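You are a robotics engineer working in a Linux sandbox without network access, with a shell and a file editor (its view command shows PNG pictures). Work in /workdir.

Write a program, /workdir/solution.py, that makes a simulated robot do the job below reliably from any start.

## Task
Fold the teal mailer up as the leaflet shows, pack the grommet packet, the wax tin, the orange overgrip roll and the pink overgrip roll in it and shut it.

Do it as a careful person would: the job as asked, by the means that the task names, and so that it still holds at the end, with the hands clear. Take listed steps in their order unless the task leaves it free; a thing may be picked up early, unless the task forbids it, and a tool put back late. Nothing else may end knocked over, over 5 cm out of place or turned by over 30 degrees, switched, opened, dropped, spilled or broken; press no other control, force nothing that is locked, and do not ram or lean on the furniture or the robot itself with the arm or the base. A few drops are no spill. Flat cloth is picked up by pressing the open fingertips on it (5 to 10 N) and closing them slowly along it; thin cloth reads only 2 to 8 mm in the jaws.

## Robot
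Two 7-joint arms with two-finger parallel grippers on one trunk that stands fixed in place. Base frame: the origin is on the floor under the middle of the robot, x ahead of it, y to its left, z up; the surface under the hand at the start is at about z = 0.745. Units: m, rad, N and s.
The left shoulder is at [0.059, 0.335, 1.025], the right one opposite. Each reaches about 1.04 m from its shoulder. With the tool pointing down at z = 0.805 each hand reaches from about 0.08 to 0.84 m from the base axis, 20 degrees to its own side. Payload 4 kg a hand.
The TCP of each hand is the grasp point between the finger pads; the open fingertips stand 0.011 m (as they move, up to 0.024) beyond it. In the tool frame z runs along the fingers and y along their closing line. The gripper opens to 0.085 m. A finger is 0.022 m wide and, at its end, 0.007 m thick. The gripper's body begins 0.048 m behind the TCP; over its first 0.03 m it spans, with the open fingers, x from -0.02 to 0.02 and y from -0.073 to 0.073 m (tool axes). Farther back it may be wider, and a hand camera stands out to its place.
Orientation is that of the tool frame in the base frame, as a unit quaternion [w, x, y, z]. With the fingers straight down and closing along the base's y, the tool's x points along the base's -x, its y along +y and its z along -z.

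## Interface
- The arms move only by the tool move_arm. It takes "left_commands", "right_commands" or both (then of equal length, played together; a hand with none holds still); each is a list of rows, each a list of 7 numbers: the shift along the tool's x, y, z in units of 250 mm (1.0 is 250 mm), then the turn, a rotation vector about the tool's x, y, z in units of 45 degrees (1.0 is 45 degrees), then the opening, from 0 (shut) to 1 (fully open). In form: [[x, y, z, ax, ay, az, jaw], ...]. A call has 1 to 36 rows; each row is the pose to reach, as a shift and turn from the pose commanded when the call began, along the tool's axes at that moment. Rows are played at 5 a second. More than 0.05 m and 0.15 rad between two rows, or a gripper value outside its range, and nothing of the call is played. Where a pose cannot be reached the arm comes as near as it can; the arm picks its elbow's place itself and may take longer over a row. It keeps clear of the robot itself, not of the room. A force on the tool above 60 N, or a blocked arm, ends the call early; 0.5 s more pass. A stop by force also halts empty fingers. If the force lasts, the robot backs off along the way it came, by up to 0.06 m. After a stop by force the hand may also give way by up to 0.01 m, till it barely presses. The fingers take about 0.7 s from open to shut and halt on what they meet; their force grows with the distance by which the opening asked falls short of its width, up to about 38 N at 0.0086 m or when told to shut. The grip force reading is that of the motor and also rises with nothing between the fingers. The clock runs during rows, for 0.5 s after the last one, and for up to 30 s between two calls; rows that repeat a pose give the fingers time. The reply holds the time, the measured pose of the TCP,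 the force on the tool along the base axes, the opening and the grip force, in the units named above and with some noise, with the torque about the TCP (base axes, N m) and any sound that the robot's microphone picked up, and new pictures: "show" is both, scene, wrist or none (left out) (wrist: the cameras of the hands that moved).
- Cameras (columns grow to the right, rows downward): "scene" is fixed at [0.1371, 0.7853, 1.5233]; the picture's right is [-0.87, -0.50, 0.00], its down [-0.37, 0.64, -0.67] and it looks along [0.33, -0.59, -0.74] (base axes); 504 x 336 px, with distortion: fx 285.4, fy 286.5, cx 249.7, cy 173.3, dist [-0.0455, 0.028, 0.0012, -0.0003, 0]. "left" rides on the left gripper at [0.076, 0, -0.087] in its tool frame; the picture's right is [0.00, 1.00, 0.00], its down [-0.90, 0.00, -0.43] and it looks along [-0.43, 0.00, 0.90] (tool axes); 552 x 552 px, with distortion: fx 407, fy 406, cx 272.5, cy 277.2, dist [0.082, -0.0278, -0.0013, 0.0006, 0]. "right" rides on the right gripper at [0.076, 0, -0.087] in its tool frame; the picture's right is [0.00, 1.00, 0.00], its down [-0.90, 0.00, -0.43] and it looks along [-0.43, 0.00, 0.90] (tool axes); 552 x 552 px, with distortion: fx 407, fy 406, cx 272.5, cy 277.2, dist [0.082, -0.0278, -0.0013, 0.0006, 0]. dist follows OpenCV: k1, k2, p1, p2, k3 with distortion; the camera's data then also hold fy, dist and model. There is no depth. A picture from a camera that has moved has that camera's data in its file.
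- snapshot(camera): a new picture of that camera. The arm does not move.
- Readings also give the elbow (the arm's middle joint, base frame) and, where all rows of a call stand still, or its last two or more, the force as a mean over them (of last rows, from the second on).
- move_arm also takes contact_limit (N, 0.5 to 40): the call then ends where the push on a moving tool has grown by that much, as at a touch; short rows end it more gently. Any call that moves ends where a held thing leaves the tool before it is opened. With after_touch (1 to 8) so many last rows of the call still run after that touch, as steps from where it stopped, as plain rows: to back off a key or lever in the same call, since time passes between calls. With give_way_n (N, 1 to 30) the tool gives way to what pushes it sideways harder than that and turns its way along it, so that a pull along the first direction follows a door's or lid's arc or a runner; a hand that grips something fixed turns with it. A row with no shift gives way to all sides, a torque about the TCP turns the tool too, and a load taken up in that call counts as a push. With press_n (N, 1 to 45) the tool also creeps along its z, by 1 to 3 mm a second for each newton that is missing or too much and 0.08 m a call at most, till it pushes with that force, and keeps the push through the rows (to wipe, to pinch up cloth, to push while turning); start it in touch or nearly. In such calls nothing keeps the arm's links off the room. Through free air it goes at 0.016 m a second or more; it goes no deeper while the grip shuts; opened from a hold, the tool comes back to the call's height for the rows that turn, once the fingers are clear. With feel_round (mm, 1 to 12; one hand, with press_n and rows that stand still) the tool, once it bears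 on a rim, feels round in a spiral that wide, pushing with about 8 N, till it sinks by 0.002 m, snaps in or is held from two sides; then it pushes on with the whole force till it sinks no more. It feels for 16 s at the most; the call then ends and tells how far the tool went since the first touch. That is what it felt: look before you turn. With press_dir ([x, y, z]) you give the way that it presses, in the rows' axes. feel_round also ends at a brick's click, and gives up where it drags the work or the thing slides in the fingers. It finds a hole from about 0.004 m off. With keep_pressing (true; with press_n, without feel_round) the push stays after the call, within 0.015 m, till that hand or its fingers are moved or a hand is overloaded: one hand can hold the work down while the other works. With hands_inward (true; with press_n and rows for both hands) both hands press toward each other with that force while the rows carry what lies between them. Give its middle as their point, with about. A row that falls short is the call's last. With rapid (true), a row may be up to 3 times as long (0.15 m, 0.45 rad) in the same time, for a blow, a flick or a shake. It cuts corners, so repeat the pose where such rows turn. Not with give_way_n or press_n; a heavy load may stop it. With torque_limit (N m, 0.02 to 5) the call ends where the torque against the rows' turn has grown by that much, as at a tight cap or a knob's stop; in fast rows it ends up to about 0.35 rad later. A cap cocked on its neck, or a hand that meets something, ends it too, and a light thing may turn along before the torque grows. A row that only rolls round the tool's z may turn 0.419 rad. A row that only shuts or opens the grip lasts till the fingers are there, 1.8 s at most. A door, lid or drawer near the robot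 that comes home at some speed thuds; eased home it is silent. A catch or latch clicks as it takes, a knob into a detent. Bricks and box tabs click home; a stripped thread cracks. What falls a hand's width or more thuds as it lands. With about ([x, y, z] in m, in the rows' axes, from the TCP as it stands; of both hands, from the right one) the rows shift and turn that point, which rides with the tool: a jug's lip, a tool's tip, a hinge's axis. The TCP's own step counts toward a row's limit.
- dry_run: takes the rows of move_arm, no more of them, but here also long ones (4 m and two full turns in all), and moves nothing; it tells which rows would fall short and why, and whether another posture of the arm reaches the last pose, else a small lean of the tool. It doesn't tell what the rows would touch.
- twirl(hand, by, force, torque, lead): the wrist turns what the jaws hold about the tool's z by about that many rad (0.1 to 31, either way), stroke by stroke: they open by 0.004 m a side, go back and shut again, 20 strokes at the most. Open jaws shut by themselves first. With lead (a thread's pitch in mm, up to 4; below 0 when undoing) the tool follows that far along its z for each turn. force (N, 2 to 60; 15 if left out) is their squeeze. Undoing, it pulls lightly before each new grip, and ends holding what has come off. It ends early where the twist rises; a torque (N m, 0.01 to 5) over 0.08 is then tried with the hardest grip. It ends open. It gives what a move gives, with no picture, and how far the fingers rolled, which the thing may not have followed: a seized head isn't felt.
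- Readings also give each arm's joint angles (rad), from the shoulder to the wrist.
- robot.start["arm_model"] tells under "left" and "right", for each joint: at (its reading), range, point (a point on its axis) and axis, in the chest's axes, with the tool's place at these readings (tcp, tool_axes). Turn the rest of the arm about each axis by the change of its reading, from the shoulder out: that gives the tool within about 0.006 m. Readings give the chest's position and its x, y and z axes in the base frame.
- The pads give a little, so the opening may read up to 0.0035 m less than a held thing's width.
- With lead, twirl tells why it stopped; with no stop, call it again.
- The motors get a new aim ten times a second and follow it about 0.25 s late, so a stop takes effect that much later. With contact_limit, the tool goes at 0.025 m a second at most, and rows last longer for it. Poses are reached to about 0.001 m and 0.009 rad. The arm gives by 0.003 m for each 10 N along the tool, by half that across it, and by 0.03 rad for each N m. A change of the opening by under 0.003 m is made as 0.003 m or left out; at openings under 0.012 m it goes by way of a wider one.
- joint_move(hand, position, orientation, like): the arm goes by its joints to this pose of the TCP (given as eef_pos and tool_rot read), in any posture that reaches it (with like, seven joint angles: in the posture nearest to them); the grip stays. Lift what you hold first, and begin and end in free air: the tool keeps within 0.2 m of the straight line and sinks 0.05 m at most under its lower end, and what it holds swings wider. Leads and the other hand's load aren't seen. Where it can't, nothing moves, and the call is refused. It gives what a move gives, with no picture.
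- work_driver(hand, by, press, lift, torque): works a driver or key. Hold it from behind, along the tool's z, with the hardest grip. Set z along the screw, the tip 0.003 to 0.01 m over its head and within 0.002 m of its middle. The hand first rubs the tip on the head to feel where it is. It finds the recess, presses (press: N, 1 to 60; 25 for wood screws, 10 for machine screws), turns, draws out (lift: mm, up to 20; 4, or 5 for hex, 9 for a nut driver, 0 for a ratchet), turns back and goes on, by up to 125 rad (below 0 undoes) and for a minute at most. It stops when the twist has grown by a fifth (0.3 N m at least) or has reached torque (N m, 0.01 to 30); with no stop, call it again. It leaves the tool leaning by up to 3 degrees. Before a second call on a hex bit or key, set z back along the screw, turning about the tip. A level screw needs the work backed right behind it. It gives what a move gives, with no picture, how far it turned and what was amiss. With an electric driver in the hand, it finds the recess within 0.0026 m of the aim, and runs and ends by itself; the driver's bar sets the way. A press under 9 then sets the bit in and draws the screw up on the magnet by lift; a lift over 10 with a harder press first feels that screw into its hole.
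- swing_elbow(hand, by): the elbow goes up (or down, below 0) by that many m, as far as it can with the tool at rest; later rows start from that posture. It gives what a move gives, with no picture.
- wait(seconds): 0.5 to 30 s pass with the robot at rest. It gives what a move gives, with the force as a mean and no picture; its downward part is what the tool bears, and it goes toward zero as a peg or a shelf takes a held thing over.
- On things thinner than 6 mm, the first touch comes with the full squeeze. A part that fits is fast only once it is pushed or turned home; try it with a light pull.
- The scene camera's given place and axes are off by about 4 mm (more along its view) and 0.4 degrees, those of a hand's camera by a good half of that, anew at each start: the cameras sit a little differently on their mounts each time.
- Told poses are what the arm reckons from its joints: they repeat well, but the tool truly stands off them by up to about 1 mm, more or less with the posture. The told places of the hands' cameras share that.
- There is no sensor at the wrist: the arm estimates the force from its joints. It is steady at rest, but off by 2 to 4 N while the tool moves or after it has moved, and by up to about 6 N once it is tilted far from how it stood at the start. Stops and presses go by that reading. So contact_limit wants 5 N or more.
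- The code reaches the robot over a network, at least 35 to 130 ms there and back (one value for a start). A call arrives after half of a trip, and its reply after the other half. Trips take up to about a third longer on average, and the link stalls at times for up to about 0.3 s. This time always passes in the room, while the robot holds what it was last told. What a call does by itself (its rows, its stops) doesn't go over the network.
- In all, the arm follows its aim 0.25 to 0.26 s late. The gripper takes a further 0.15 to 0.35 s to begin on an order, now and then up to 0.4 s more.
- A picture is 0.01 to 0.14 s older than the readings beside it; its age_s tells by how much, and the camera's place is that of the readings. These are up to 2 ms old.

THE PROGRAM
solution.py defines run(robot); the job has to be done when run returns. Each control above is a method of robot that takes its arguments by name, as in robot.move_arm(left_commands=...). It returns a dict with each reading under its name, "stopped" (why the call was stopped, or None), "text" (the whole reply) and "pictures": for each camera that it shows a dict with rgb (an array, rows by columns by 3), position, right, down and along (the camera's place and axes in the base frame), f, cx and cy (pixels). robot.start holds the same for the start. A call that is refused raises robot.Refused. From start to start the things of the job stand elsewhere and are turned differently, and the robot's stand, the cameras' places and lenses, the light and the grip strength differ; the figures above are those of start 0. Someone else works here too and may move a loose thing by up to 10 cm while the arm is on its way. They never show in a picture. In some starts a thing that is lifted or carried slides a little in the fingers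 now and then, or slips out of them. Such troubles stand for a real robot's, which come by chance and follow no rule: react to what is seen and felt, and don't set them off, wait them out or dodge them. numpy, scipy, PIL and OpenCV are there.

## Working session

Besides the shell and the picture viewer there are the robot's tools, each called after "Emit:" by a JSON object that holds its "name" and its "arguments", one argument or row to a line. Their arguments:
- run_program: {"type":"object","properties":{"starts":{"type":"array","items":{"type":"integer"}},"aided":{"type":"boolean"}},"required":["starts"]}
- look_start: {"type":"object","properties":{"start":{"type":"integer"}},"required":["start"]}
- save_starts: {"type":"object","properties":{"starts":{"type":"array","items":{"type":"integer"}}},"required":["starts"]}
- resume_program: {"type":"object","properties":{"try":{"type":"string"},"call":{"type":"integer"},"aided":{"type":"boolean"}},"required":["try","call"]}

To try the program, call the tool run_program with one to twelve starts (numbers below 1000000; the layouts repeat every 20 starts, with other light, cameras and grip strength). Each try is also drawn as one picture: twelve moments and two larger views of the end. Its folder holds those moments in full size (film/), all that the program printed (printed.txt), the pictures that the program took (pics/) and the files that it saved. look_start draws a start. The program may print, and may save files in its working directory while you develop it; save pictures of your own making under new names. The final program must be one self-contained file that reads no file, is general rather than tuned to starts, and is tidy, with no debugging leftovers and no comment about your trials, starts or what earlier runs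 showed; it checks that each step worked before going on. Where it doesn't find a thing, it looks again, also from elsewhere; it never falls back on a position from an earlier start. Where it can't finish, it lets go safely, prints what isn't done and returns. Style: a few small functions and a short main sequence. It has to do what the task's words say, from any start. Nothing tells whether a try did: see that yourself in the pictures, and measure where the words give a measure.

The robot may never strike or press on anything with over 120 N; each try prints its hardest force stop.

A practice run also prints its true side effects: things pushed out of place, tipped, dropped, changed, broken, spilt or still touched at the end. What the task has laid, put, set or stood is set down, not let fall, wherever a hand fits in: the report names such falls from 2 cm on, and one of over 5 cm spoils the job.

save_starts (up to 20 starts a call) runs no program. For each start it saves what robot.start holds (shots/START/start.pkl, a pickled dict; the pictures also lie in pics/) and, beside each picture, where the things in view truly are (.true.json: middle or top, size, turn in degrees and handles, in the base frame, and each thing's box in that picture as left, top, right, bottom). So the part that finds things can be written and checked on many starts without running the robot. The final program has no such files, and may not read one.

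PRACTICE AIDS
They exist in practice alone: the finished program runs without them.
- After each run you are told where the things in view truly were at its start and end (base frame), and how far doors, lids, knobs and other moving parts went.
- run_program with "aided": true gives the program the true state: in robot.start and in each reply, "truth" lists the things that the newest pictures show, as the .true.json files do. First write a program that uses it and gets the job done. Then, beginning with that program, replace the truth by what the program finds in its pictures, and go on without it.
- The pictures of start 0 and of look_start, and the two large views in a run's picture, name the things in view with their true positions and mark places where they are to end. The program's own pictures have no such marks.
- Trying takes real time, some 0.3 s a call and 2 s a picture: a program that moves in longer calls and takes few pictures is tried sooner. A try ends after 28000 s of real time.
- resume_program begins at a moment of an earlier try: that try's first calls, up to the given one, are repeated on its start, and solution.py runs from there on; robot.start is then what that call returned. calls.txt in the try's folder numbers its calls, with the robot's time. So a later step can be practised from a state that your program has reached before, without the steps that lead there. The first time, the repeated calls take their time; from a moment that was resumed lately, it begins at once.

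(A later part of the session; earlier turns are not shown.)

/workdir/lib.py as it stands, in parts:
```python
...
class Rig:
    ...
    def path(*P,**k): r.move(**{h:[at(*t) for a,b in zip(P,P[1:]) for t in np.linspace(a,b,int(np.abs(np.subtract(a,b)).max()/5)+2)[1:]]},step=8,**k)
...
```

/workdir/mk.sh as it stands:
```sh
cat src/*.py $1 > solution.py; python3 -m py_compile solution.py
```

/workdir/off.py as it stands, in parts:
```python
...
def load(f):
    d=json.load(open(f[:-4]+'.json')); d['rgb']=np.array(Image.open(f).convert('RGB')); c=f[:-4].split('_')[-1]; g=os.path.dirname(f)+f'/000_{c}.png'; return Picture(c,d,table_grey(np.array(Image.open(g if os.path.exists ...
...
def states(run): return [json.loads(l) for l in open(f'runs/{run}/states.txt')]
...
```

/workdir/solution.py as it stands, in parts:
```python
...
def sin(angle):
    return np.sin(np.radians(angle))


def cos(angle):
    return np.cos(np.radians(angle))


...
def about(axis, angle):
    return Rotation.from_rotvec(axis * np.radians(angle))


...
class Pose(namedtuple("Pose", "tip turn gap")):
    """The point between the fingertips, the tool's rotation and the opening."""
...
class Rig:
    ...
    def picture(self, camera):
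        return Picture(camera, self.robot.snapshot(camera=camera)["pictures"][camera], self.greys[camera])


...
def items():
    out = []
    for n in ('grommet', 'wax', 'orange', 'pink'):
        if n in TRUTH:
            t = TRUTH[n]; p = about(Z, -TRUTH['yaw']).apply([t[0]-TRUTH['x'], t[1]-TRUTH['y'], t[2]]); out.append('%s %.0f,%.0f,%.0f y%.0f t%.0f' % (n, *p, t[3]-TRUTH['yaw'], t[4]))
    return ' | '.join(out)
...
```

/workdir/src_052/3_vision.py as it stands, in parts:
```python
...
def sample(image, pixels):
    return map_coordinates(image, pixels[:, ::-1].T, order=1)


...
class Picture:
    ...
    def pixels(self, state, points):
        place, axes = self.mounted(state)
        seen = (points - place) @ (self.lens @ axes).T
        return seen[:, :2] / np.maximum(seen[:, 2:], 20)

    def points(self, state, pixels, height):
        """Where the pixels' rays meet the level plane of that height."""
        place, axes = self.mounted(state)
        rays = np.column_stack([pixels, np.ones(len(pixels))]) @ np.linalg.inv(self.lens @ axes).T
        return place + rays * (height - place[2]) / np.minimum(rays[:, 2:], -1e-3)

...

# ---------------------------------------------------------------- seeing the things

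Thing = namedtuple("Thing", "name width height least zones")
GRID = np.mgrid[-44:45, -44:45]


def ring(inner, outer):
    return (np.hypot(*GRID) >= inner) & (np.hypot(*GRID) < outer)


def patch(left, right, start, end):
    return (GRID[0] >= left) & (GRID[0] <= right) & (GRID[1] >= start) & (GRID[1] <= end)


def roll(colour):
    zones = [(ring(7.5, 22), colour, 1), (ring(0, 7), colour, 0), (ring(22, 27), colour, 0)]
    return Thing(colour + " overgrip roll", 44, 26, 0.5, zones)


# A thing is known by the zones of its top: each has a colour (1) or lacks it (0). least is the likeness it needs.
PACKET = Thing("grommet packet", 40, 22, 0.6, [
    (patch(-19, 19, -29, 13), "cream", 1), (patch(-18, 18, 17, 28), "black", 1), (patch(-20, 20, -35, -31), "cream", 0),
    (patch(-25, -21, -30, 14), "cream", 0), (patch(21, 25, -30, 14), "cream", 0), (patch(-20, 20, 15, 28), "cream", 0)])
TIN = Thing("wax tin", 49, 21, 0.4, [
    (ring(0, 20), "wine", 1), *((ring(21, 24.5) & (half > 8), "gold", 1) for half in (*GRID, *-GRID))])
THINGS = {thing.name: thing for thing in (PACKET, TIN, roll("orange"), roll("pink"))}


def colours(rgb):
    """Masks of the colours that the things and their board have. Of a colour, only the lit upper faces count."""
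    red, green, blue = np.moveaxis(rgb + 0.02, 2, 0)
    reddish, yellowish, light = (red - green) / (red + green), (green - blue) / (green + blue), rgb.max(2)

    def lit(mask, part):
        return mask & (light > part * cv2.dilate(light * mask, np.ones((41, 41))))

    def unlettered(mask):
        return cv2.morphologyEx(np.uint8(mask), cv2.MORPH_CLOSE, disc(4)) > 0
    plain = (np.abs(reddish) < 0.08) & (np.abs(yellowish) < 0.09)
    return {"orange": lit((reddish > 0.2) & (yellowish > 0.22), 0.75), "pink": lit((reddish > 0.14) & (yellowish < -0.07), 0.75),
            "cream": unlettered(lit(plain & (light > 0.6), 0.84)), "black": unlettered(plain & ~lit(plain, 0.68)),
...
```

```bash
cd /workdir && cat off.py col.py; ls runs | tail -20; ls runs/052_start7 runs/052_start7/pics | head -50
```

```text
import json,glob,os,time,sys
from PIL import Image
from solution import *
np.set_printoptions(precision=1,suppress=True,linewidth=200)
def load(f):
    d=json.load(open(f[:-4]+'.json')); d['rgb']=np.array(Image.open(f).convert('RGB')); c=f[:-4].split('_')[-1]; g=os.path.dirname(f)+f'/000_{c}.png'; return Picture(c,d,table_grey(np.array(Image.open(g if os.path.exists(g) else f).convert('RGB'))))
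def groups(run):
    "yields (kind,[files]) in order"
    F=sorted(glob.glob(f'runs/{run}/pics/*.png'),key=lambda f:int(os.path.basename(f).split('_')[0])); F=[f for f in F if not os.path.basename(f).startswith('000')]; i=0
    while i<len(F):
        n=3 if 'scene' in F[i] else 2
        yield ('check' if n==3 else 'look',F[i:i+n]); i+=n
def states(run): return [json.loads(l) for l in open(f'runs/{run}/states.txt')]
def draw(p,st,more=()):
    im=np.uint8(np.clip(p.rgb*150,0,255)).copy(); im[~p.clear]//=2
    for s,c in ((st,(255,0,0)),*more):
        sh=mailer_shape(s)
        for face in np.split(np.int32(np.round(16*p.pixels(s,p.facing(sh)))),PANEL_ENDS[:-1]): cv2.polylines(im,[face],True,c,1,cv2.LINE_AA,4)
    return cv2.resize(im,(int(im.shape[1]*552/im.shape[0]),552))
def sheet(ims,name='v/a.png'): Image.fromarray(np.hstack(ims)).save(name)
import numpy as np
from scipy.spatial.transform import Rotation as Rot
from scipy.spatial import cKDTree
from lib import aim,sd,cd,ext,unit
from kin import ARM
def prism(poly,x0,x1,d=4):
    P=np.array(poly,float); out=[]
    for a,b in zip(P,np.roll(P,-1,0)):
        n=int(np.linalg.norm(b-a)/d)+1; out+= [a+(b-a)*k/n for k in range(n)]
    E=np.array(out); pts=[np.c_[np.full(len(E),x),E] for x in np.linspace(x0,x1,int((x1-x0)/d)+2)]
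    G=np.stack(np.meshgrid(np.arange(P[:,0].min(),P[:,0].max(),d),np.arange(P[:,1].min(),P[:,1].max(),d)),-1).reshape(-1,2); G=G[sdf(P,G)<0]
    return np.vstack(pts+[np.c_[np.full(len(G),x),G] for x in(x0,x1)])
def sdf(P,Q):
    d=np.full(len(Q),1e9); ins=np.zeros(len(Q),bool)
    for a,b in zip(P,np.roll(P,-1,0)):
        e=b-a; t=np.clip((Q-a)@e/(e@e),0,1); d=np.minimum(d,np.linalg.norm(Q-a-t[:,None]*e,axis=1))
        if a[1]!=b[1]: ins^=((a[1]>Q[:,1])!=(b[1]>Q[:,1]))&(Q[:,0]<a[0]+(Q[:,1]-a[1])*e[0]/e[1])
    return np.where(ins,-d,d)
def rect(a,b,c,d): return [(a,c),(b,c),(b,d),(a,d)]
def cyl(r,h0,h1,d=7):
    a=np.arange(0,2*np.pi,d/r); return np.vstack([np.c_[r*np.cos(a),r*np.sin(a),0*a+h] for h in np.arange(h0,h1,d)])
_c={}
def grip(jaw):
    jaw=round(jaw,2)
    if jaw in _c: return _c[jaw]
    g=jaw*42.5; s=(ext(jaw)-ext(0))*1000; k=62+13*np.sqrt(jaw); kh=86+(103+13-86)*jaw**0.7+s
    m=lambda P:np.vstack([P,P*[1,-1,1]])
    parts={'pad':m(prism(rect(g,g+6.5,0,37),-11,11,2.5)),'back':m(prism(rect(g+6.5,g+12.5,6,41),-10,10,3)),
     'link':m(prism([(g+1,38),(g+14,40),(g+30,44),(k,kh-3),(k-3,kh+6),(40,104+s),(8,80+s)],-14,14)),
     'link2':m(prism([(g*.7+2,60+s/2),(g*.7+18,60+s/2),(k-20,kh),(20,105+s),(2,85+s)],-19.5,19.5,5)),
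     'palm':prism([(-20,72+s),(20,72+s),(42,104+s),(38,125+s),(-38,125+s),(-42,104+s)],-16,16,5),
     'body':cyl(38,125+s,168+s),'box':prism(rect(-16,16,106+s,143+s),-55,-30,6),
     'cam':np.vstack([prism(rect(-16,16,108+s,141+s),62,99,6),prism(rect(-5,5,130+s,152+s),36,62,6)]),
     'wrist':np.vstack([cyl(46,168+s,380+s,9),prism(rect(-46,46,168+s,200+s),0,80,8)])}
    _c[jaw]={n:P*[1,1,-1] for n,P in parts.items()}; return _c[jaw]
def hand(tip,R,jaw): return {n:R.apply(P)+tip for n,P in grip(jaw).items()}
EAR=[(0,2.5),(58,2.5),(62,6.5),(62,44.5),(37,58.5),(0,60.5)]
WING=[(0,2),(18.6,8.5),(30.6,23.5),(42.6,41.5),(53,59),(53,104),(0,122.5)]
def panels(B=0,F=0,L=0,K=0,**a):
    """name -> (origin, u, v, polygon); mid-plane"""
    X=np.array([1.,0,0]);Y=np.array([0,1.,0]);Z=np.array([0,0,1.]); o={}
    o['base']=(Z*1.5,X,Y,rect(-103,103,-66.5,66.5))
    d=lambda e,t:e*cd(t)+Z*sd(t); n=lambda e,t:-e*sd(t)+Z*cd(t)
    pb=Y*66.5+Z*1.5; pf=-Y*66.5+Z*1.5; pl=pb+63*d(Y,B); pk=pl+129.5*d(Y,B+L)
    o['B']=(pb,X,d(Y,B),rect(-100,100,0,63)); o['F']=(pf,X,d(-Y,F),rect(-100,100,0,61.5))
    o['L']=(pl,X,d(Y,B+L),rect(-92.4,92.4,0,129.5)); o['K']=(pk,X,d(Y,B+L+K),[(-87.4,0),(87.4,0),(87.4,40),(81,51),(68,56.5),(-68,56.5),(-81,51),(-87.4,40)])
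    for k,s in(('l',-1),('r',1)):
        g=lambda q:a.get(k+q,a.get(q,0)); e=s*X
        o[k+'be']=(pb+100*e,e*cd(g('be'))+n(Y,B)*sd(g('be')),d(Y,B),EAR); o[k+'fe']=(pf+100*e,e*cd(g('fe'))+n(-Y,F)*sd(g('fe')),d(-Y,F),EAR)
        o[k+'W']=(pl+92.4*e,e*cd(g('W'))+n(Y,B+L)*sd(g('W')),d(Y,B+L),WING)
        po=103.2*e+1.5*Z; pt=po+63.1*d(e,g('O')); pi=pt+6.7*d(e,g('O')+g('T'))
        o[k+'O']=(po,d(e,g('O')),Y,rect(0,63.1,-67.5,67.5)); o[k+'T']=(pt,d(e,g('O')+g('T')),Y,rect(0,6.7,-64,64))
        o[k+'I']=(pi,d(e,g('O')+g('T')+g('I')),Y,[(0,-63.5),(61.5,-60),(61.5,60),(0,63.5)])
    return o
def gaps(H,P,lim=12):
    out=[]
    for hn,Q in H.items():
        z=Q[:,2].min()
        if z<lim: out.append((z,hn,'table'))
        for pn,(o,u,v,poly) in P.items():
            if pn=='base' and hn in('pad','back'): continue
            D=Q-o; w=D@np.cross(u,v); m=np.abs(w)<lim+2
            if not m.any(): continue
            s=sdf(np.array(poly,float),np.c_[D[m]@u,D[m]@v]); g=np.hypot(np.maximum(s,0),np.maximum(np.abs(w[m])-1.5,0)).min()
            if (s<0).any() and w[m][s<0].min()<-1.5 and w[m][s<0].max()>1.5 and g<1: g=max(s[np.abs(w[m])<3].min(),-min(-w[m][s<0].min(),w[m][s<0].max()))
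            if g<lim: out.append((g,hn,pn))
    return sorted(out)
def fmt(G): return ' '.join('%s-%s:%.0f'%(a,b,g) for g,a,b in G)
def between(H1,H2):
    t=cKDTree(np.vstack(list(H2.values()))); return min((t.query(Q)[0].min(),n) for n,Q in H1.items())
def lean(az,el,roll=0):
    """hand lies from the tip toward azimuth az (deg from +X, ccw), elevation el; roll 0: camera on top"""
    d=np.array([cd(el)*cd(az),cd(el)*sd(az),sd(el)]); up=np.array([-sd(el)*cd(az),-sd(el)*sd(az),cd(el)])
    return aim(-d,up)*Rot.from_euler('z',roll,degrees=True)
import json
LAY=[];LEAF=[]
for i in range(20):
    T={}
    for c in ['scene','left','right']:
        for t in json.load(open(f'/workdir/shots/{i}/pics/000_{c}.true.json'))['things']: T[t['name']]=t
    m=T['teal mailer']; LAY.append((*m['centre'][:2],m['yaw'])); LEAF.append(T.get('mailer leaflet'))
def reach(h,W,lay,q=None,shift=(0,0)):
    x,y,yaw=lay; Rb=Rot.from_euler('z',yaw,degrees=True); a=ARM[h]; q=a.q0 if q is None else q; E=[];Q=[]
    for tip,R,jaw in W:
        Rw=Rb*R; p=np.array([x+shift[0],y+shift[1],.745])+Rb.apply(np.array(tip)/1000)-Rw.apply([0,0,ext(jaw)])
        q,w=a.follow(q,p,Rw.as_matrix()); E.append(w); Q.append(q)
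    return np.array(E),np.array(Q)
def reach_all(h,W,shift=(0,0),lays=(0,2,7,8,11,13,17,18)):
    a=ARM[h]
    for i in lays:
        E,Q=reach(h,W,LAY[i],shift=shift); m=np.minimum(Q-a.lim[:,0],a.lim[:,1]-Q)
        print(i,LAY[i],'err',{k:round(e*1000) for k,e in enumerate(E) if e>0.002},'margin',m.min(0).round(2))
def tilt(ax,ay,xdir):
    """hand leans by ax deg toward +X and ay deg toward +Y"""
    return aim([-np.tan(np.radians(ax)),-np.tan(np.radians(ay)),-1],xdir)
def leaflet(H,foot):
    return min(((foot-Q[:,1])*sd(54)+Q[:,2]*cd(54)).min() for Q in H.values())
from lib import tilt,lean,low
045_start6
046_start0
046_start10
046_start17
046_start7
047_start0
047_start10
047_start17
047_start7
048_start0
048_start10
048_start17
048_start7
049_start0
049_start10
049_start17
049_start7
050_start7
051_start7
052_start7
runs/052_start7:
calls.txt
film
film.png
log.txt
pics
printed.txt
solution.py
states.txt

runs/052_start7/pics:
200_right.json
200_right.png
201_scene.json
201_scene.png
202_left.json
202_left.png
203_right.json
203_right.png
207_left.json
207_left.png
208_right.json
208_right.png
209_scene.json
209_scene.png
210_scene.json
210_scene.png
211_left.json
211_left.png
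212_right.json
212_right.png
213_scene.json
213_scene.png
214_scene.json
214_scene.png
215_scene.json
215_scene.png
216_scene.json
216_scene.png
217_scene.json
217_scene.png
218_scene.json
218_scene.png
219_scene.json
219_scene.png
220_scene.json
220_scene.png
221_scene.json
221_scene.png
222_scene.json
```

```bash
cd /workdir && sh mk.sh && python3 -c "
from PIL import Image
import numpy as np
ids=[374,400,403,422,486,498]
ims=[np.array(Image.open(f'runs/052_start7/pics/{i}_right.png').convert('RGB')) for i in ids]
Image.fromarray(np.vstack([np.hstack(ims[:3]),np.hstack(ims[3:])])).save('v/a.png')
"
```

```text
(no output)
```

View /workdir/v/a.png

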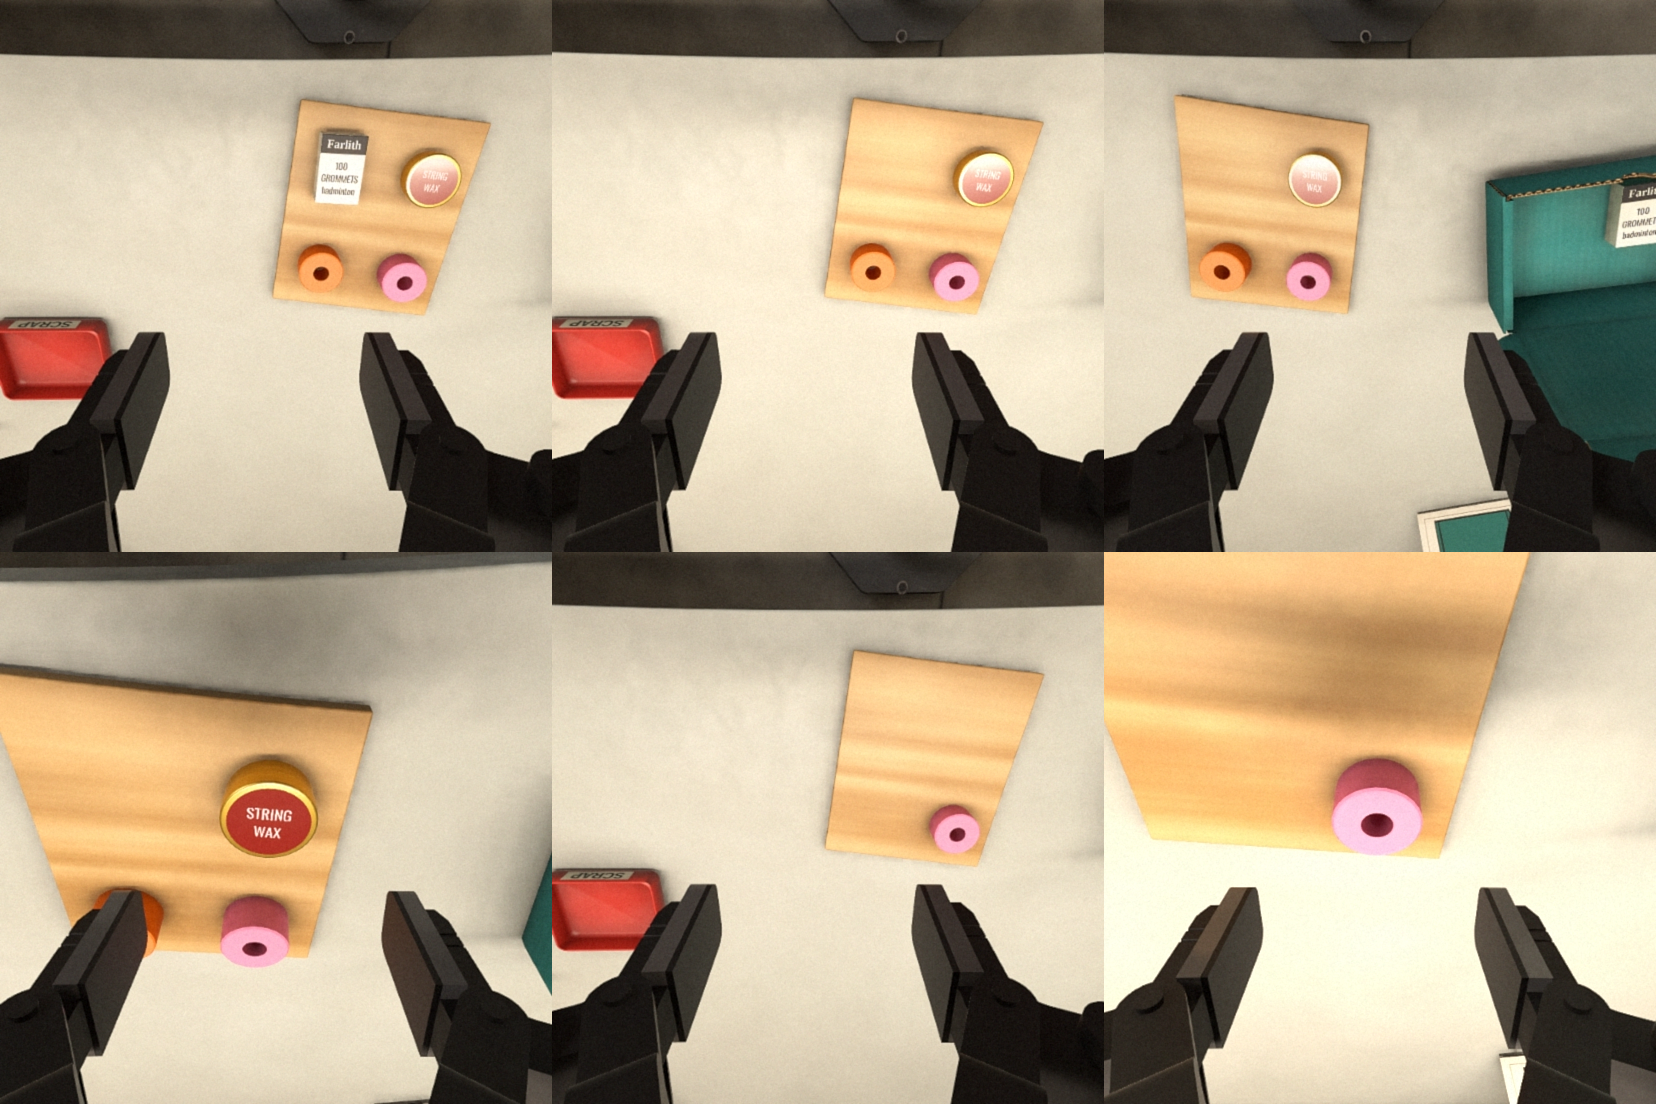

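Emit:
{"name": "save_starts", "arguments": {
  "starts": [20,21,22,23,24,25,26,27,28,29,30,31,32,33,34,35,36,37,38,39]
}}

```text
shots/20: start.pkl, pics/000_scene.true.json, pics/000_right.true.json, pics/000_left.true.json
shots/21: start.pkl, pics/000_scene.true.json, pics/000_right.true.json, pics/000_left.true.json
shots/22: start.pkl, pics/000_scene.true.json, pics/000_right.true.json, pics/000_left.true.json
shots/23: start.pkl, pics/000_scene.true.json, pics/000_right.true.json, pics/000_left.true.json
shots/24: start.pkl, pics/000_scene.true.json, pics/000_right.true.json, pics/000_left.true.json
shots/25: start.pkl, pics/000_scene.true.json, pics/000_right.true.json, pics/000_left.true.json
shots/26: start.pkl, pics/000_scene.true.json, pics/000_right.true.json, pics/000_left.true.json
shots/27: start.pkl, pics/000_scene.true.json, pics/000_right.true.json, pics/000_left.true.json
shots/28: start.pkl, pics/000_scene.true.json, pics/000_right.true.json, pics/000_left.true.json
shots/29: start.pkl, pics/000_scene.true.json, pics/000_right.true.json, pics/000_left.true.json
shots/30: start.pkl, pics/000_scene.true.json, pics/000_right.true.json, pics/000_left.true.json
shots/31: start.pkl, pics/000_scene.true.json, pics/000_right.true.json, pics/000_left.true.json
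shots/32: start.pkl, pics/000_scene.true.json, pics/000_right.true.json, pics/000_left.true.json
shots/33: start.pkl, pics/000_scene.true.json, pics/000_right.true.json, pics/000_left.true.json
shots/34: start.pkl, pics/000_scene.true.json, pics/000_right.true.json, pics/000_left.true.json
shots/35: start.pkl, pics/000_scene.true.json, pics/000_right.true.json, pics/000_left.true.json
shots/36: start.pkl, pics/000_scene.true.json, pics/000_right.true.json, pics/000_left.true.json
shots/37: start.pkl, pics/000_scene.true.json, pics/000_right.true.json, pics/000_left.true.json
shots/38: start.pkl, pics/000_scene.true.json, pics/000_right.true.json, pics/000_left.true.json
shots/39: start.pkl, pics/000_scene.true.json, pics/000_right.true.json, pics/000_left.true.json
```

```bash
cd /workdir && ls *.py; cat shots/7/pics/000_right.true.json | head -c 1500; echo; ls shots | wc -l
```

```text
chain.py
chk.py
col.py
dev.py
dev_survey.py
exp.py
exp34.py
fake.py
kin.py
lib.py
off.py
res.py
solution.py
t1.py
t2.py
t3.py
t4.py
t5.py
t6.py
t7.py
t8.py
tab.py
vis.py
{"time_s": 0.0, "things": [{"name": "teal mailer", "centre": [0.459, 0.258, 0.746], "size": [0.206, 0.133, 0.003], "yaw": -84.0, "tilt": 0, "foot_top_z": [0.745, 0.748], "box": [528, 115, 558, 251]}, {"name": "grommet packet", "centre": [0.373, -0.117, 0.765], "size": [0.04, 0.06, 0.022], "yaw": 87.0, "tilt": 0, "foot_top_z": [0.754, 0.776], "box": [242, 42, 293, 125]}, {"name": "teal mailer inside", "top": [0.463, 0.258, 0.748], "size": [0.162, 0.106], "yaw": -84.0}, {"name": "wax tin", "centre": [0.384, -0.034, 0.764], "size": [0.049, 0.049, 0.021], "yaw": 83.0, "tilt": 0, "foot_top_z": [0.754, 0.775], "box": [332, 65, 392, 129]}, {"name": "orange overgrip roll", "centre": [0.472, -0.13, 0.767], "size": [0.044, 0.044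, 0.026], "yaw": 83.0, "tilt": 0, "foot_top_z": [0.754, 0.78], "box": [231, 173, 277, 224]}, {"name": "pink overgrip roll", "centre": [0.483, -0.046, 0.767], "size": [0.044, 0.044, 0.026], "yaw": 103.0, "tilt": 0, "foot_top_z": [0.754, 0.78], "box": [315, 184, 363, 234]}, {"name": "teal mailer left outer wall", "centre": [0.446, 0.392, 0.746], "moves": "turns", "axis": [1.0, 0.1, 0.0], "pivot": [0.449, 0.36, 0.746], "now": 0.0, "shut_open": [90.0, 0.0]}, {"name": "teal mailer left back ear", "centre": [0.543, 0.396, 0.746], "handles": [[0.536, 0.42, 0.746]], "moves": "turns", "axis": [1.0, 0.1, 0.0], "pivot": [0.548, 0.367, 0.746], "now": 0.0, "shut_open": [90.0, 0.0]}, {"name": "teal mailer left wall top", "centre": [0.443, 0.427, 0.746], "moves": "turns", "axi
40
```

```bash
cd /workdir && cat > t9.py <<'EOF'
from off import *
def crop(p,c,h,half=40,k=2):
    x,y=np.mgrid[-half*k:half*k,-half*k:half*k]/k+np.array(c[:2])[:,None,None]
    px=np.float32(p.pixels({},np.column_stack([x.ravel(),y.ravel(),np.full(x.size,h)]))).reshape(*x.shape,2)
    return cv2.remap(p.rgb,px,None,cv2.INTER_LINEAR)
rows=[]
for s in range(40):
    f=f'shots/{s}/pics/000_right.png'; p=load(f); T={t['name']:t for t in json.load(open(f[:-4]+'.true.json'))['things']}
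    rows.append(np.vstack([crop(p,1000*np.array(T[n]['centre']),1000*T[n]['foot_top_z'][1]-745,k=1) if n in T else np.zeros((80,80,3),np.float32) for n in THINGS]))
im=np.vstack([np.hstack(rows[:20]),np.hstack(rows[20:])])
Image.fromarray(np.uint8(np.clip(im*170,0,255))).save('v/a.png')
EOF
python3 t9.py
```

```text
(no output)
```

View /workdir/v/a.png

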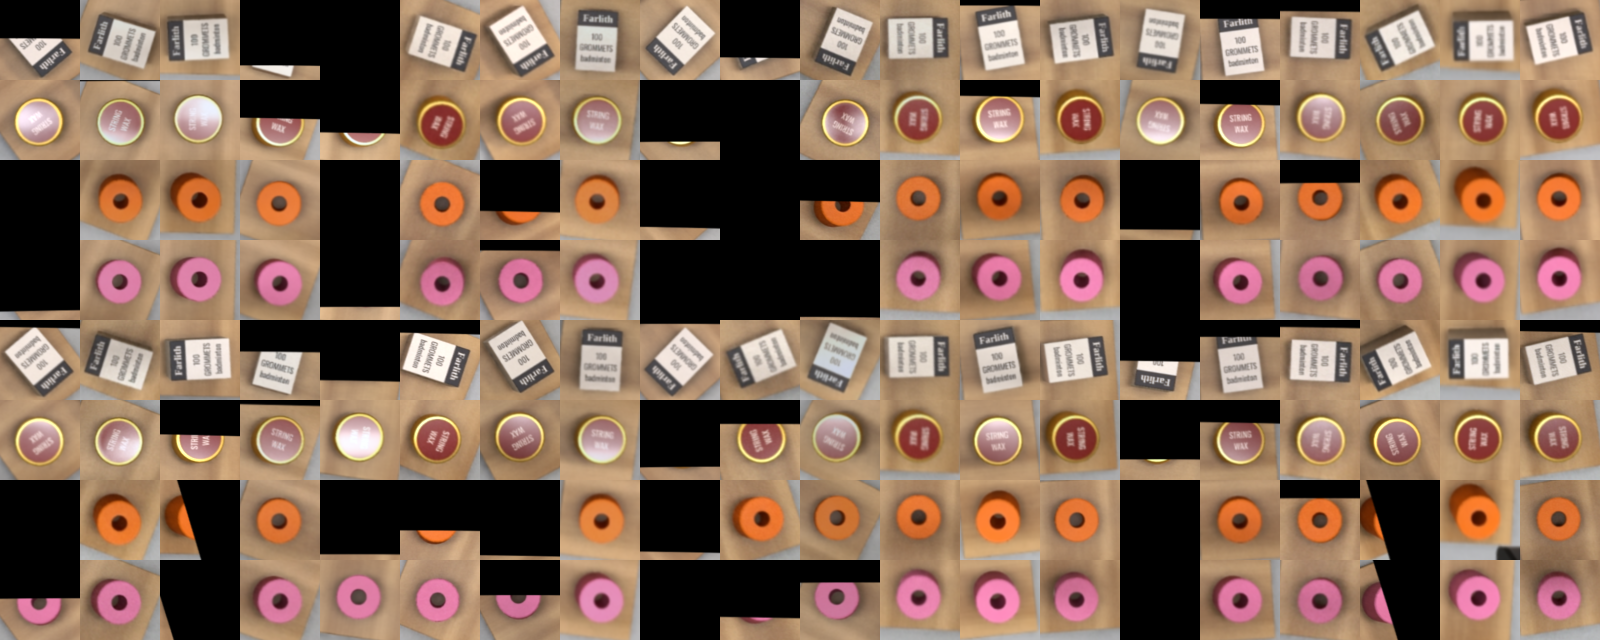

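```bash
cd /workdir && python3 - <<'EOF'
s=open('src/3_vision.py').read()
a=s.index('# ---------------------------------------------------------------- seeing the things')
s=s[:a]+'''# ---------------------------------------------------------------- seeing the things

Thing = namedtuple("Thing", "name width height shapes colour")
GRID = np.mgrid[-44:45, -44:45]


def circle(radius):
    return np.clip(radius + 0.5 - np.hypot(*GRID), 0, 1)


def band(start, end):
    return (np.abs(GRID[0]) <= 20) & (GRID[1] >= start) & (GRID[1] <= end)


# A thing is known by the shapes on its top, and by a colour that most of the first shape has.
PACKET = Thing("grommet packet", 40, 22, [band(-30, 14), band(15, 30)], "plain")
THINGS = {thing.name: thing for thing in (
    PACKET, Thing("wax tin", 49, 21, [circle(20.7), circle(24.3)], "wine"),
    *(Thing(colour + " overgrip roll", 44, 26, [circle(22), circle(8)], colour) for colour in ("orange", "pink")))}


def colours(rgb):
    """Masks of the colours that the things and their board have, wide enough for glare and overexposure."""
    red, green, blue = np.moveaxis(rgb + 0.02, 2, 0)
    reddish, yellowish = (red - green) / (red + green), (green - blue) / (green + blue)
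    return {"plain": (np.abs(reddish) < 0.1) & (np.abs(yellowish) < 0.1), "wine": (reddish > -0.06) & (np.abs(yellowish) < 0.15),
            "orange": (reddish > 0.08) & (yellowish > 0.15), "pink": (reddish > 0.04) & (yellowish < -0.02),
            "wood": (reddish > 0.02) & (yellowish > 0.07)}


def grain(image):
    """The edges of an image as complex numbers: the phase is twice their direction, the size grows with their contrast."""
    image = cv2.GaussianBlur(np.float32(image), (0, 0), 0.8)
    return np.sum(np.atleast_3d(np.gradient(image, axis=0) + 1j * np.gradient(image, axis=1)) ** 2, axis=2)


def weighed(image, weights):
    return cv2.filter2D(np.float32(image), -1, np.float32(weights))


def likeness(thing, edges, yaw):
    """For each place of a plan view, how well its edges follow the thing's shapes with that turn."""
    turn, scores = cv2.getRotationMatrix2D((44, 44), float(yaw), 1), []
    for shape in thing.shapes:
        wanted = grain(cv2.warpAffine(np.float32(shape), turn, shape.shape))
        scores.append((weighed(edges.real, wanted.real) + weighed(edges.imag, wanted.imag)) / np.abs(wanted).sum())
    return np.maximum(scores, 0).prod(axis=0) ** 0.5


def locate(thing, picture, state, near=None):
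    """The middle of the thing's underside and its turn, in the room; None if the picture does not show it."""
    middle, half = picture.points(state, [[276, 190]], 0)[0], int(0.7 * picture.place[2])
    x, y = np.mgrid[-half:half, -half:half] + middle[:2, None, None]
    plan = np.column_stack([x.ravel(), y.ravel(), np.full(x.size, thing.height + 6)])
    pixels = np.float32(picture.pixels(state, plan)).reshape(*x.shape, 2)
    rgb = cv2.remap(picture.rgb, pixels, None, cv2.INTER_LINEAR)
    masks, edges, yaw = colours(rgb), grain(np.log(rgb + 0.1)), 0
    edges /= np.abs(edges) + 0.03 ** 2
    coloured = np.clip(weighed(masks[thing.colour], circle(19) / circle(19).sum()) / 0.6, 0, 1)
    for turns in (range(0, 360, 8), range(-4, 5)) if thing is PACKET else ():
        yaw = max((yaw + turn for turn in turns), key=lambda yaw: np.max(coloured * likeness(thing, edges, yaw)))
    score = coloured * likeness(thing, edges, yaw)
    if near is not None:
        score[np.hypot(x - near[0], y - near[1]) < 12] *= 1.25
    best = np.unravel_index(score.argmax(), score.shape)
    global LAST; LAST = score[best]
    if score[best] < LEAST:
        return None
    around = np.abs(np.hypot(x - x[best], y - y[best]) - 40) < 5
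    base = 9 if masks["wood"][around].mean() > 0.35 else 0
    return Pose(picture.points(state, [pixels[best]], thing.height + base)[0] - thing.height * Z, about(Z, yaw))
LEAST = 0


'''
open('src/3_vision.py','w').write(s)
EOF
sh mk.sh; cat > t10.py <<'EOF'
from off import *
import solution as S
from multiprocessing import Pool
def job(a):
    f,T,st=a; p=load(f); out=[]
    for n,th in THINGS.items():
        t=time.process_time(); r=locate(th,p,st); t=time.process_time()-t
        c=T.get(n); vis=False; err=None
        if c is not None:
            top=np.array(c[:3])+th.height/2*Z; rad=36 if th is PACKET else 25
            px=p.pixels(st,top+rad*np.array([[cos(a),sin(a),0] for a in range(0,360,30)])); vis=bool((px>0).all() and (px<551).all() and (sample(np.float32(p.clear),p.pixels(st,top[None]))>.5 or th is PACKET or 1))
            err=r.tip+th.height/2*Z-c[:3]
            err=np.r_[err,(np.degrees(r.turn.as_rotvec()[2])-c[3]+90)%180-90 if th is PACKET else 0]
        out.append((f,n,vis,S.LAST,err,t))
    return out
J=[]
for s in range(40):
    T={}
    for c in ('scene','left','right'):
        for t in json.load(open(f'shots/{s}/pics/000_{c}.true.json'))['things']:
            if t['name'] in THINGS: T[t['name']]=[*(1000*np.array(t['centre'])-745*Z),t['yaw']]
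    J.append((f'shots/{s}/pics/000_right.png',T,{}))
    if s<10: J.append((f'shots/{s}/pics/000_left.png',T,{}))
st=states('052_start7')[-1]; T0=J[[j[0] for j in J].index('shots/7/pics/000_right.png')][1]
key=dict(zip(THINGS,('grommet','wax','orange','pink')))
for f in sorted(glob.glob('runs/052_start7/pics/*_right.png')):
    k=int(os.path.basename(f)[:3])
    if 374<=k<=498 and not os.path.exists(f.replace('%d_right'%k,'%d_left'%(k-1))):
        T={n:(st['truth'][key[n]] if k>=b else T0[n]) for n,b in zip(THINGS,(391,435,477,999))}
        J.append((f,T,st['state']))
with Pool(2) as P: R=sum(P.map(job,J),[])
for n in THINGS:
    r=[x for x in R if x[1]==n]; hit=[x for x in r if x[4] is not None and np.hypot(*x[4][:2])<8]; miss=[x for x in r if x not in hit] if 0 else [x for x in r if not(x[4] is not None and np.hypot(*x[4][:2])<8)]
    nm=lambda x:x[0].split('/')[1][:3]+'/'+os.path.basename(x[0])[:5]
    print(n,'cpu %.2f'%np.mean([x[5] for x in r]),'hits',len(hit),'err sd',np.std([x[4] for x in hit if x[2]],0),'max',np.abs([x[4] for x in hit if x[2]]).max(0))
    print('  weakest visible hits',[(nm(x),round(float(x[3]),2)) for x in sorted([x for x in hit if x[2]],key=lambda x:x[3])[:6]],'median %.2f'%np.median([x[3] for x in hit if x[2]]))
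    print('  visible misses',[(nm(x),round(float(x[3]),2)) for x in miss if x[2]])
    print('  strongest false',[(nm(x),round(float(x[3]),2)) for x in sorted(miss,key=lambda x:-x[3])[:6]])
EOF
time OMP_NUM_THREADS=1 python3 t10.py
```

```text
grommet packet cpu 2.57 hits 43 err sd [1.6 1.9 1.1 0.4] max [4.  4.7 3.  1. ]
  weakest visible hits [('052/477_r', 0.8), ('052/492_r', 0.82), ('052/435_r', 0.82), ('052/451_r', 0.84), ('052/391_r', 0.84), ('052/406_r', 0.85)] median 0.93
  visible misses []
  strongest false [('35/000_r', 0.68), ('15/000_r', 0.68), ('052/403_r', 0.64), ('052/489_r', 0.57), ('24/000_r', 0.52), ('23/000_r', 0.52)]
wax tin cpu 0.08 hits 41 err sd [1.6 1.9 1.1 0. ] max [4.6 5.4 2.5 0. ]
  weakest visible hits [('2/000_r', 0.85), ('30/000_r', 0.87), ('1/000_r', 0.89), ('7/000_r', 0.91), ('27/000_r', 0.91), ('24/000_r', 0.91)] median 0.94
  visible misses [('052/374_r', 0.8), ('052/400_r', 0.8), ('052/403_r', 0.81)]
  strongest false [('35/000_r', 0.83), ('3/000_r', 0.82), ('052/403_r', 0.81), ('052/486_r', 0.81), ('052/374_r', 0.8), ('052/400_r', 0.8)]
orange overgrip roll cpu 0.08 hits 42 err sd [1.5 1.5 0.8 0. ] max [3.6 3.7 3.  0. ]
  weakest visible hits [('052/413_r', 0.57), ('052/457_r', 0.64), ('052/448_r', 0.8), ('052/400_r', 0.82), ('052/377_r', 0.82), ('052/445_r', 0.82)] median 0.96
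  visible misses [('052/419_r', 0.25), ('052/422_r', 0.26)]
  strongest false [('37/000_r', 0.29), ('22/000_r', 0.28), ('052/422_r', 0.26), ('052/419_r', 0.25), ('6/000_r', 0.21), ('25/000_r', 0.18)]
pink overgrip roll cpu 0.08 hits 48 err sd [1.7 1.3 0.  0. ] max [3.9 3.9 0.  0. ]
  weakest visible hits [('052/422_r', 0.45), ('052/413_r', 0.89), ('052/457_r', 0.9), ('052/419_r', 0.92), ('052/498_r', 0.93), ('052/409_r', 0.95)] median 0.96
  visible misses [('052/377_r', 0.02)]
  strongest false [('0/000_r', 0.38), ('37/000_r', 0.35), ('052/451_r', 0.04), ('10/000_r', 0.03), ('052/377_r', 0.02), ('052/391_r', 0.02)]
real	1m54.438s
user	3m34.475s
sys	0m1.288s
```

```bash
cd /workdir && python3 - <<'EOF'
s=open('src/3_vision.py').read()
s=s.replace('''Thing = namedtuple("Thing", "name width height shapes colour")''','''Thing = namedtuple("Thing", "name width height colour has lacks", defaults=[()])''')
s=s.replace('''# A thing is known by the shapes on its top, and by a colour that most of the first shape has.
PACKET = Thing("grommet packet", 40, 22, [band(-30, 14), band(15, 30)], "plain")
THINGS = {thing.name: thing for thing in (
    PACKET, Thing("wax tin", 49, 21, [circle(20.7), circle(24.3)], "wine"),
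    *(Thing(colour + " overgrip roll", 44, 26, [circle(22), circle(8)], colour) for colour in ("orange", "pink")))}
''','''# A thing is known by the colour of its top and by the shapes that the top has and lacks.
PACKET = Thing("grommet packet", 40, 22, "plain", [band(-30, 14), band(15, 30)])
TIN = Thing("wax tin", 49, 21, "wine", [circle(20.7), circle(24.3)], [circle(8)])
ROLLS = [Thing(colour + " overgrip roll", 44, 26, colour, [circle(22), circle(8)]) for colour in ("orange", "pink")]
THINGS = {thing.name: thing for thing in (PACKET, TIN, *ROLLS)}
''')
s=s.replace('''    turn, scores = cv2.getRotationMatrix2D((44, 44), float(yaw), 1), []
    for shape in thing.shapes:
        wanted = grain(cv2.warpAffine(np.float32(shape), turn, shape.shape))
        scores.append((weighed(edges.real, wanted.real) + weighed(edges.imag, wanted.imag)) / np.abs(wanted).sum())
    return np.maximum(scores, 0).prod(axis=0) ** 0.5
''','''    def found(shape):
        wanted = grain(cv2.warpAffine(np.float32(shape), cv2.getRotationMatrix2D((44, 44), float(yaw), 1), shape.shape))
        return np.clip((weighed(edges.real, wanted.real) + weighed(edges.imag, wanted.imag)) / np.abs(wanted).sum(), 0, 1)
    return np.prod([found(shape) for shape in thing.has] + [1 - found(shape) ** 2 for shape in thing.lacks], axis=0) ** 0.5
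''')
s=s.replace("(range(0, 360, 8), range(-4, 5))","(range(0, 360, 10), range(-6, 7, 2))")
open('src/3_vision.py','w').write(s)
EOF
sh mk.sh; sed -i 's/for n,th in THINGS.items():/for n,th in list(THINGS.items())[1:2]:/; s/^for n in THINGS:/for n in list(THINGS)[1:2]:/' t10.py; time OMP_NUM_THREADS=1 python3 t10.py
```

```text
wax tin cpu 0.11 hits 47 err sd [1.6 1.8 1.  0. ] max [4.6 4.7 2.5 0. ]
  weakest visible hits [('052/403_r', 0.77), ('052/400_r', 0.77), ('052/374_r', 0.79), ('2/000_r', 0.85), ('30/000_r', 0.87), ('1/000_r', 0.88)] median 0.94
  visible misses []
  strongest false [('3/000_r', 0.66), ('052/495_r', 0.61), ('052/409_r', 0.6), ('052/416_r', 0.59), ('052/445_r', 0.59), ('052/454_r', 0.58)]
real	0m6.407s
user	0m11.277s
sys	0m0.562s
```

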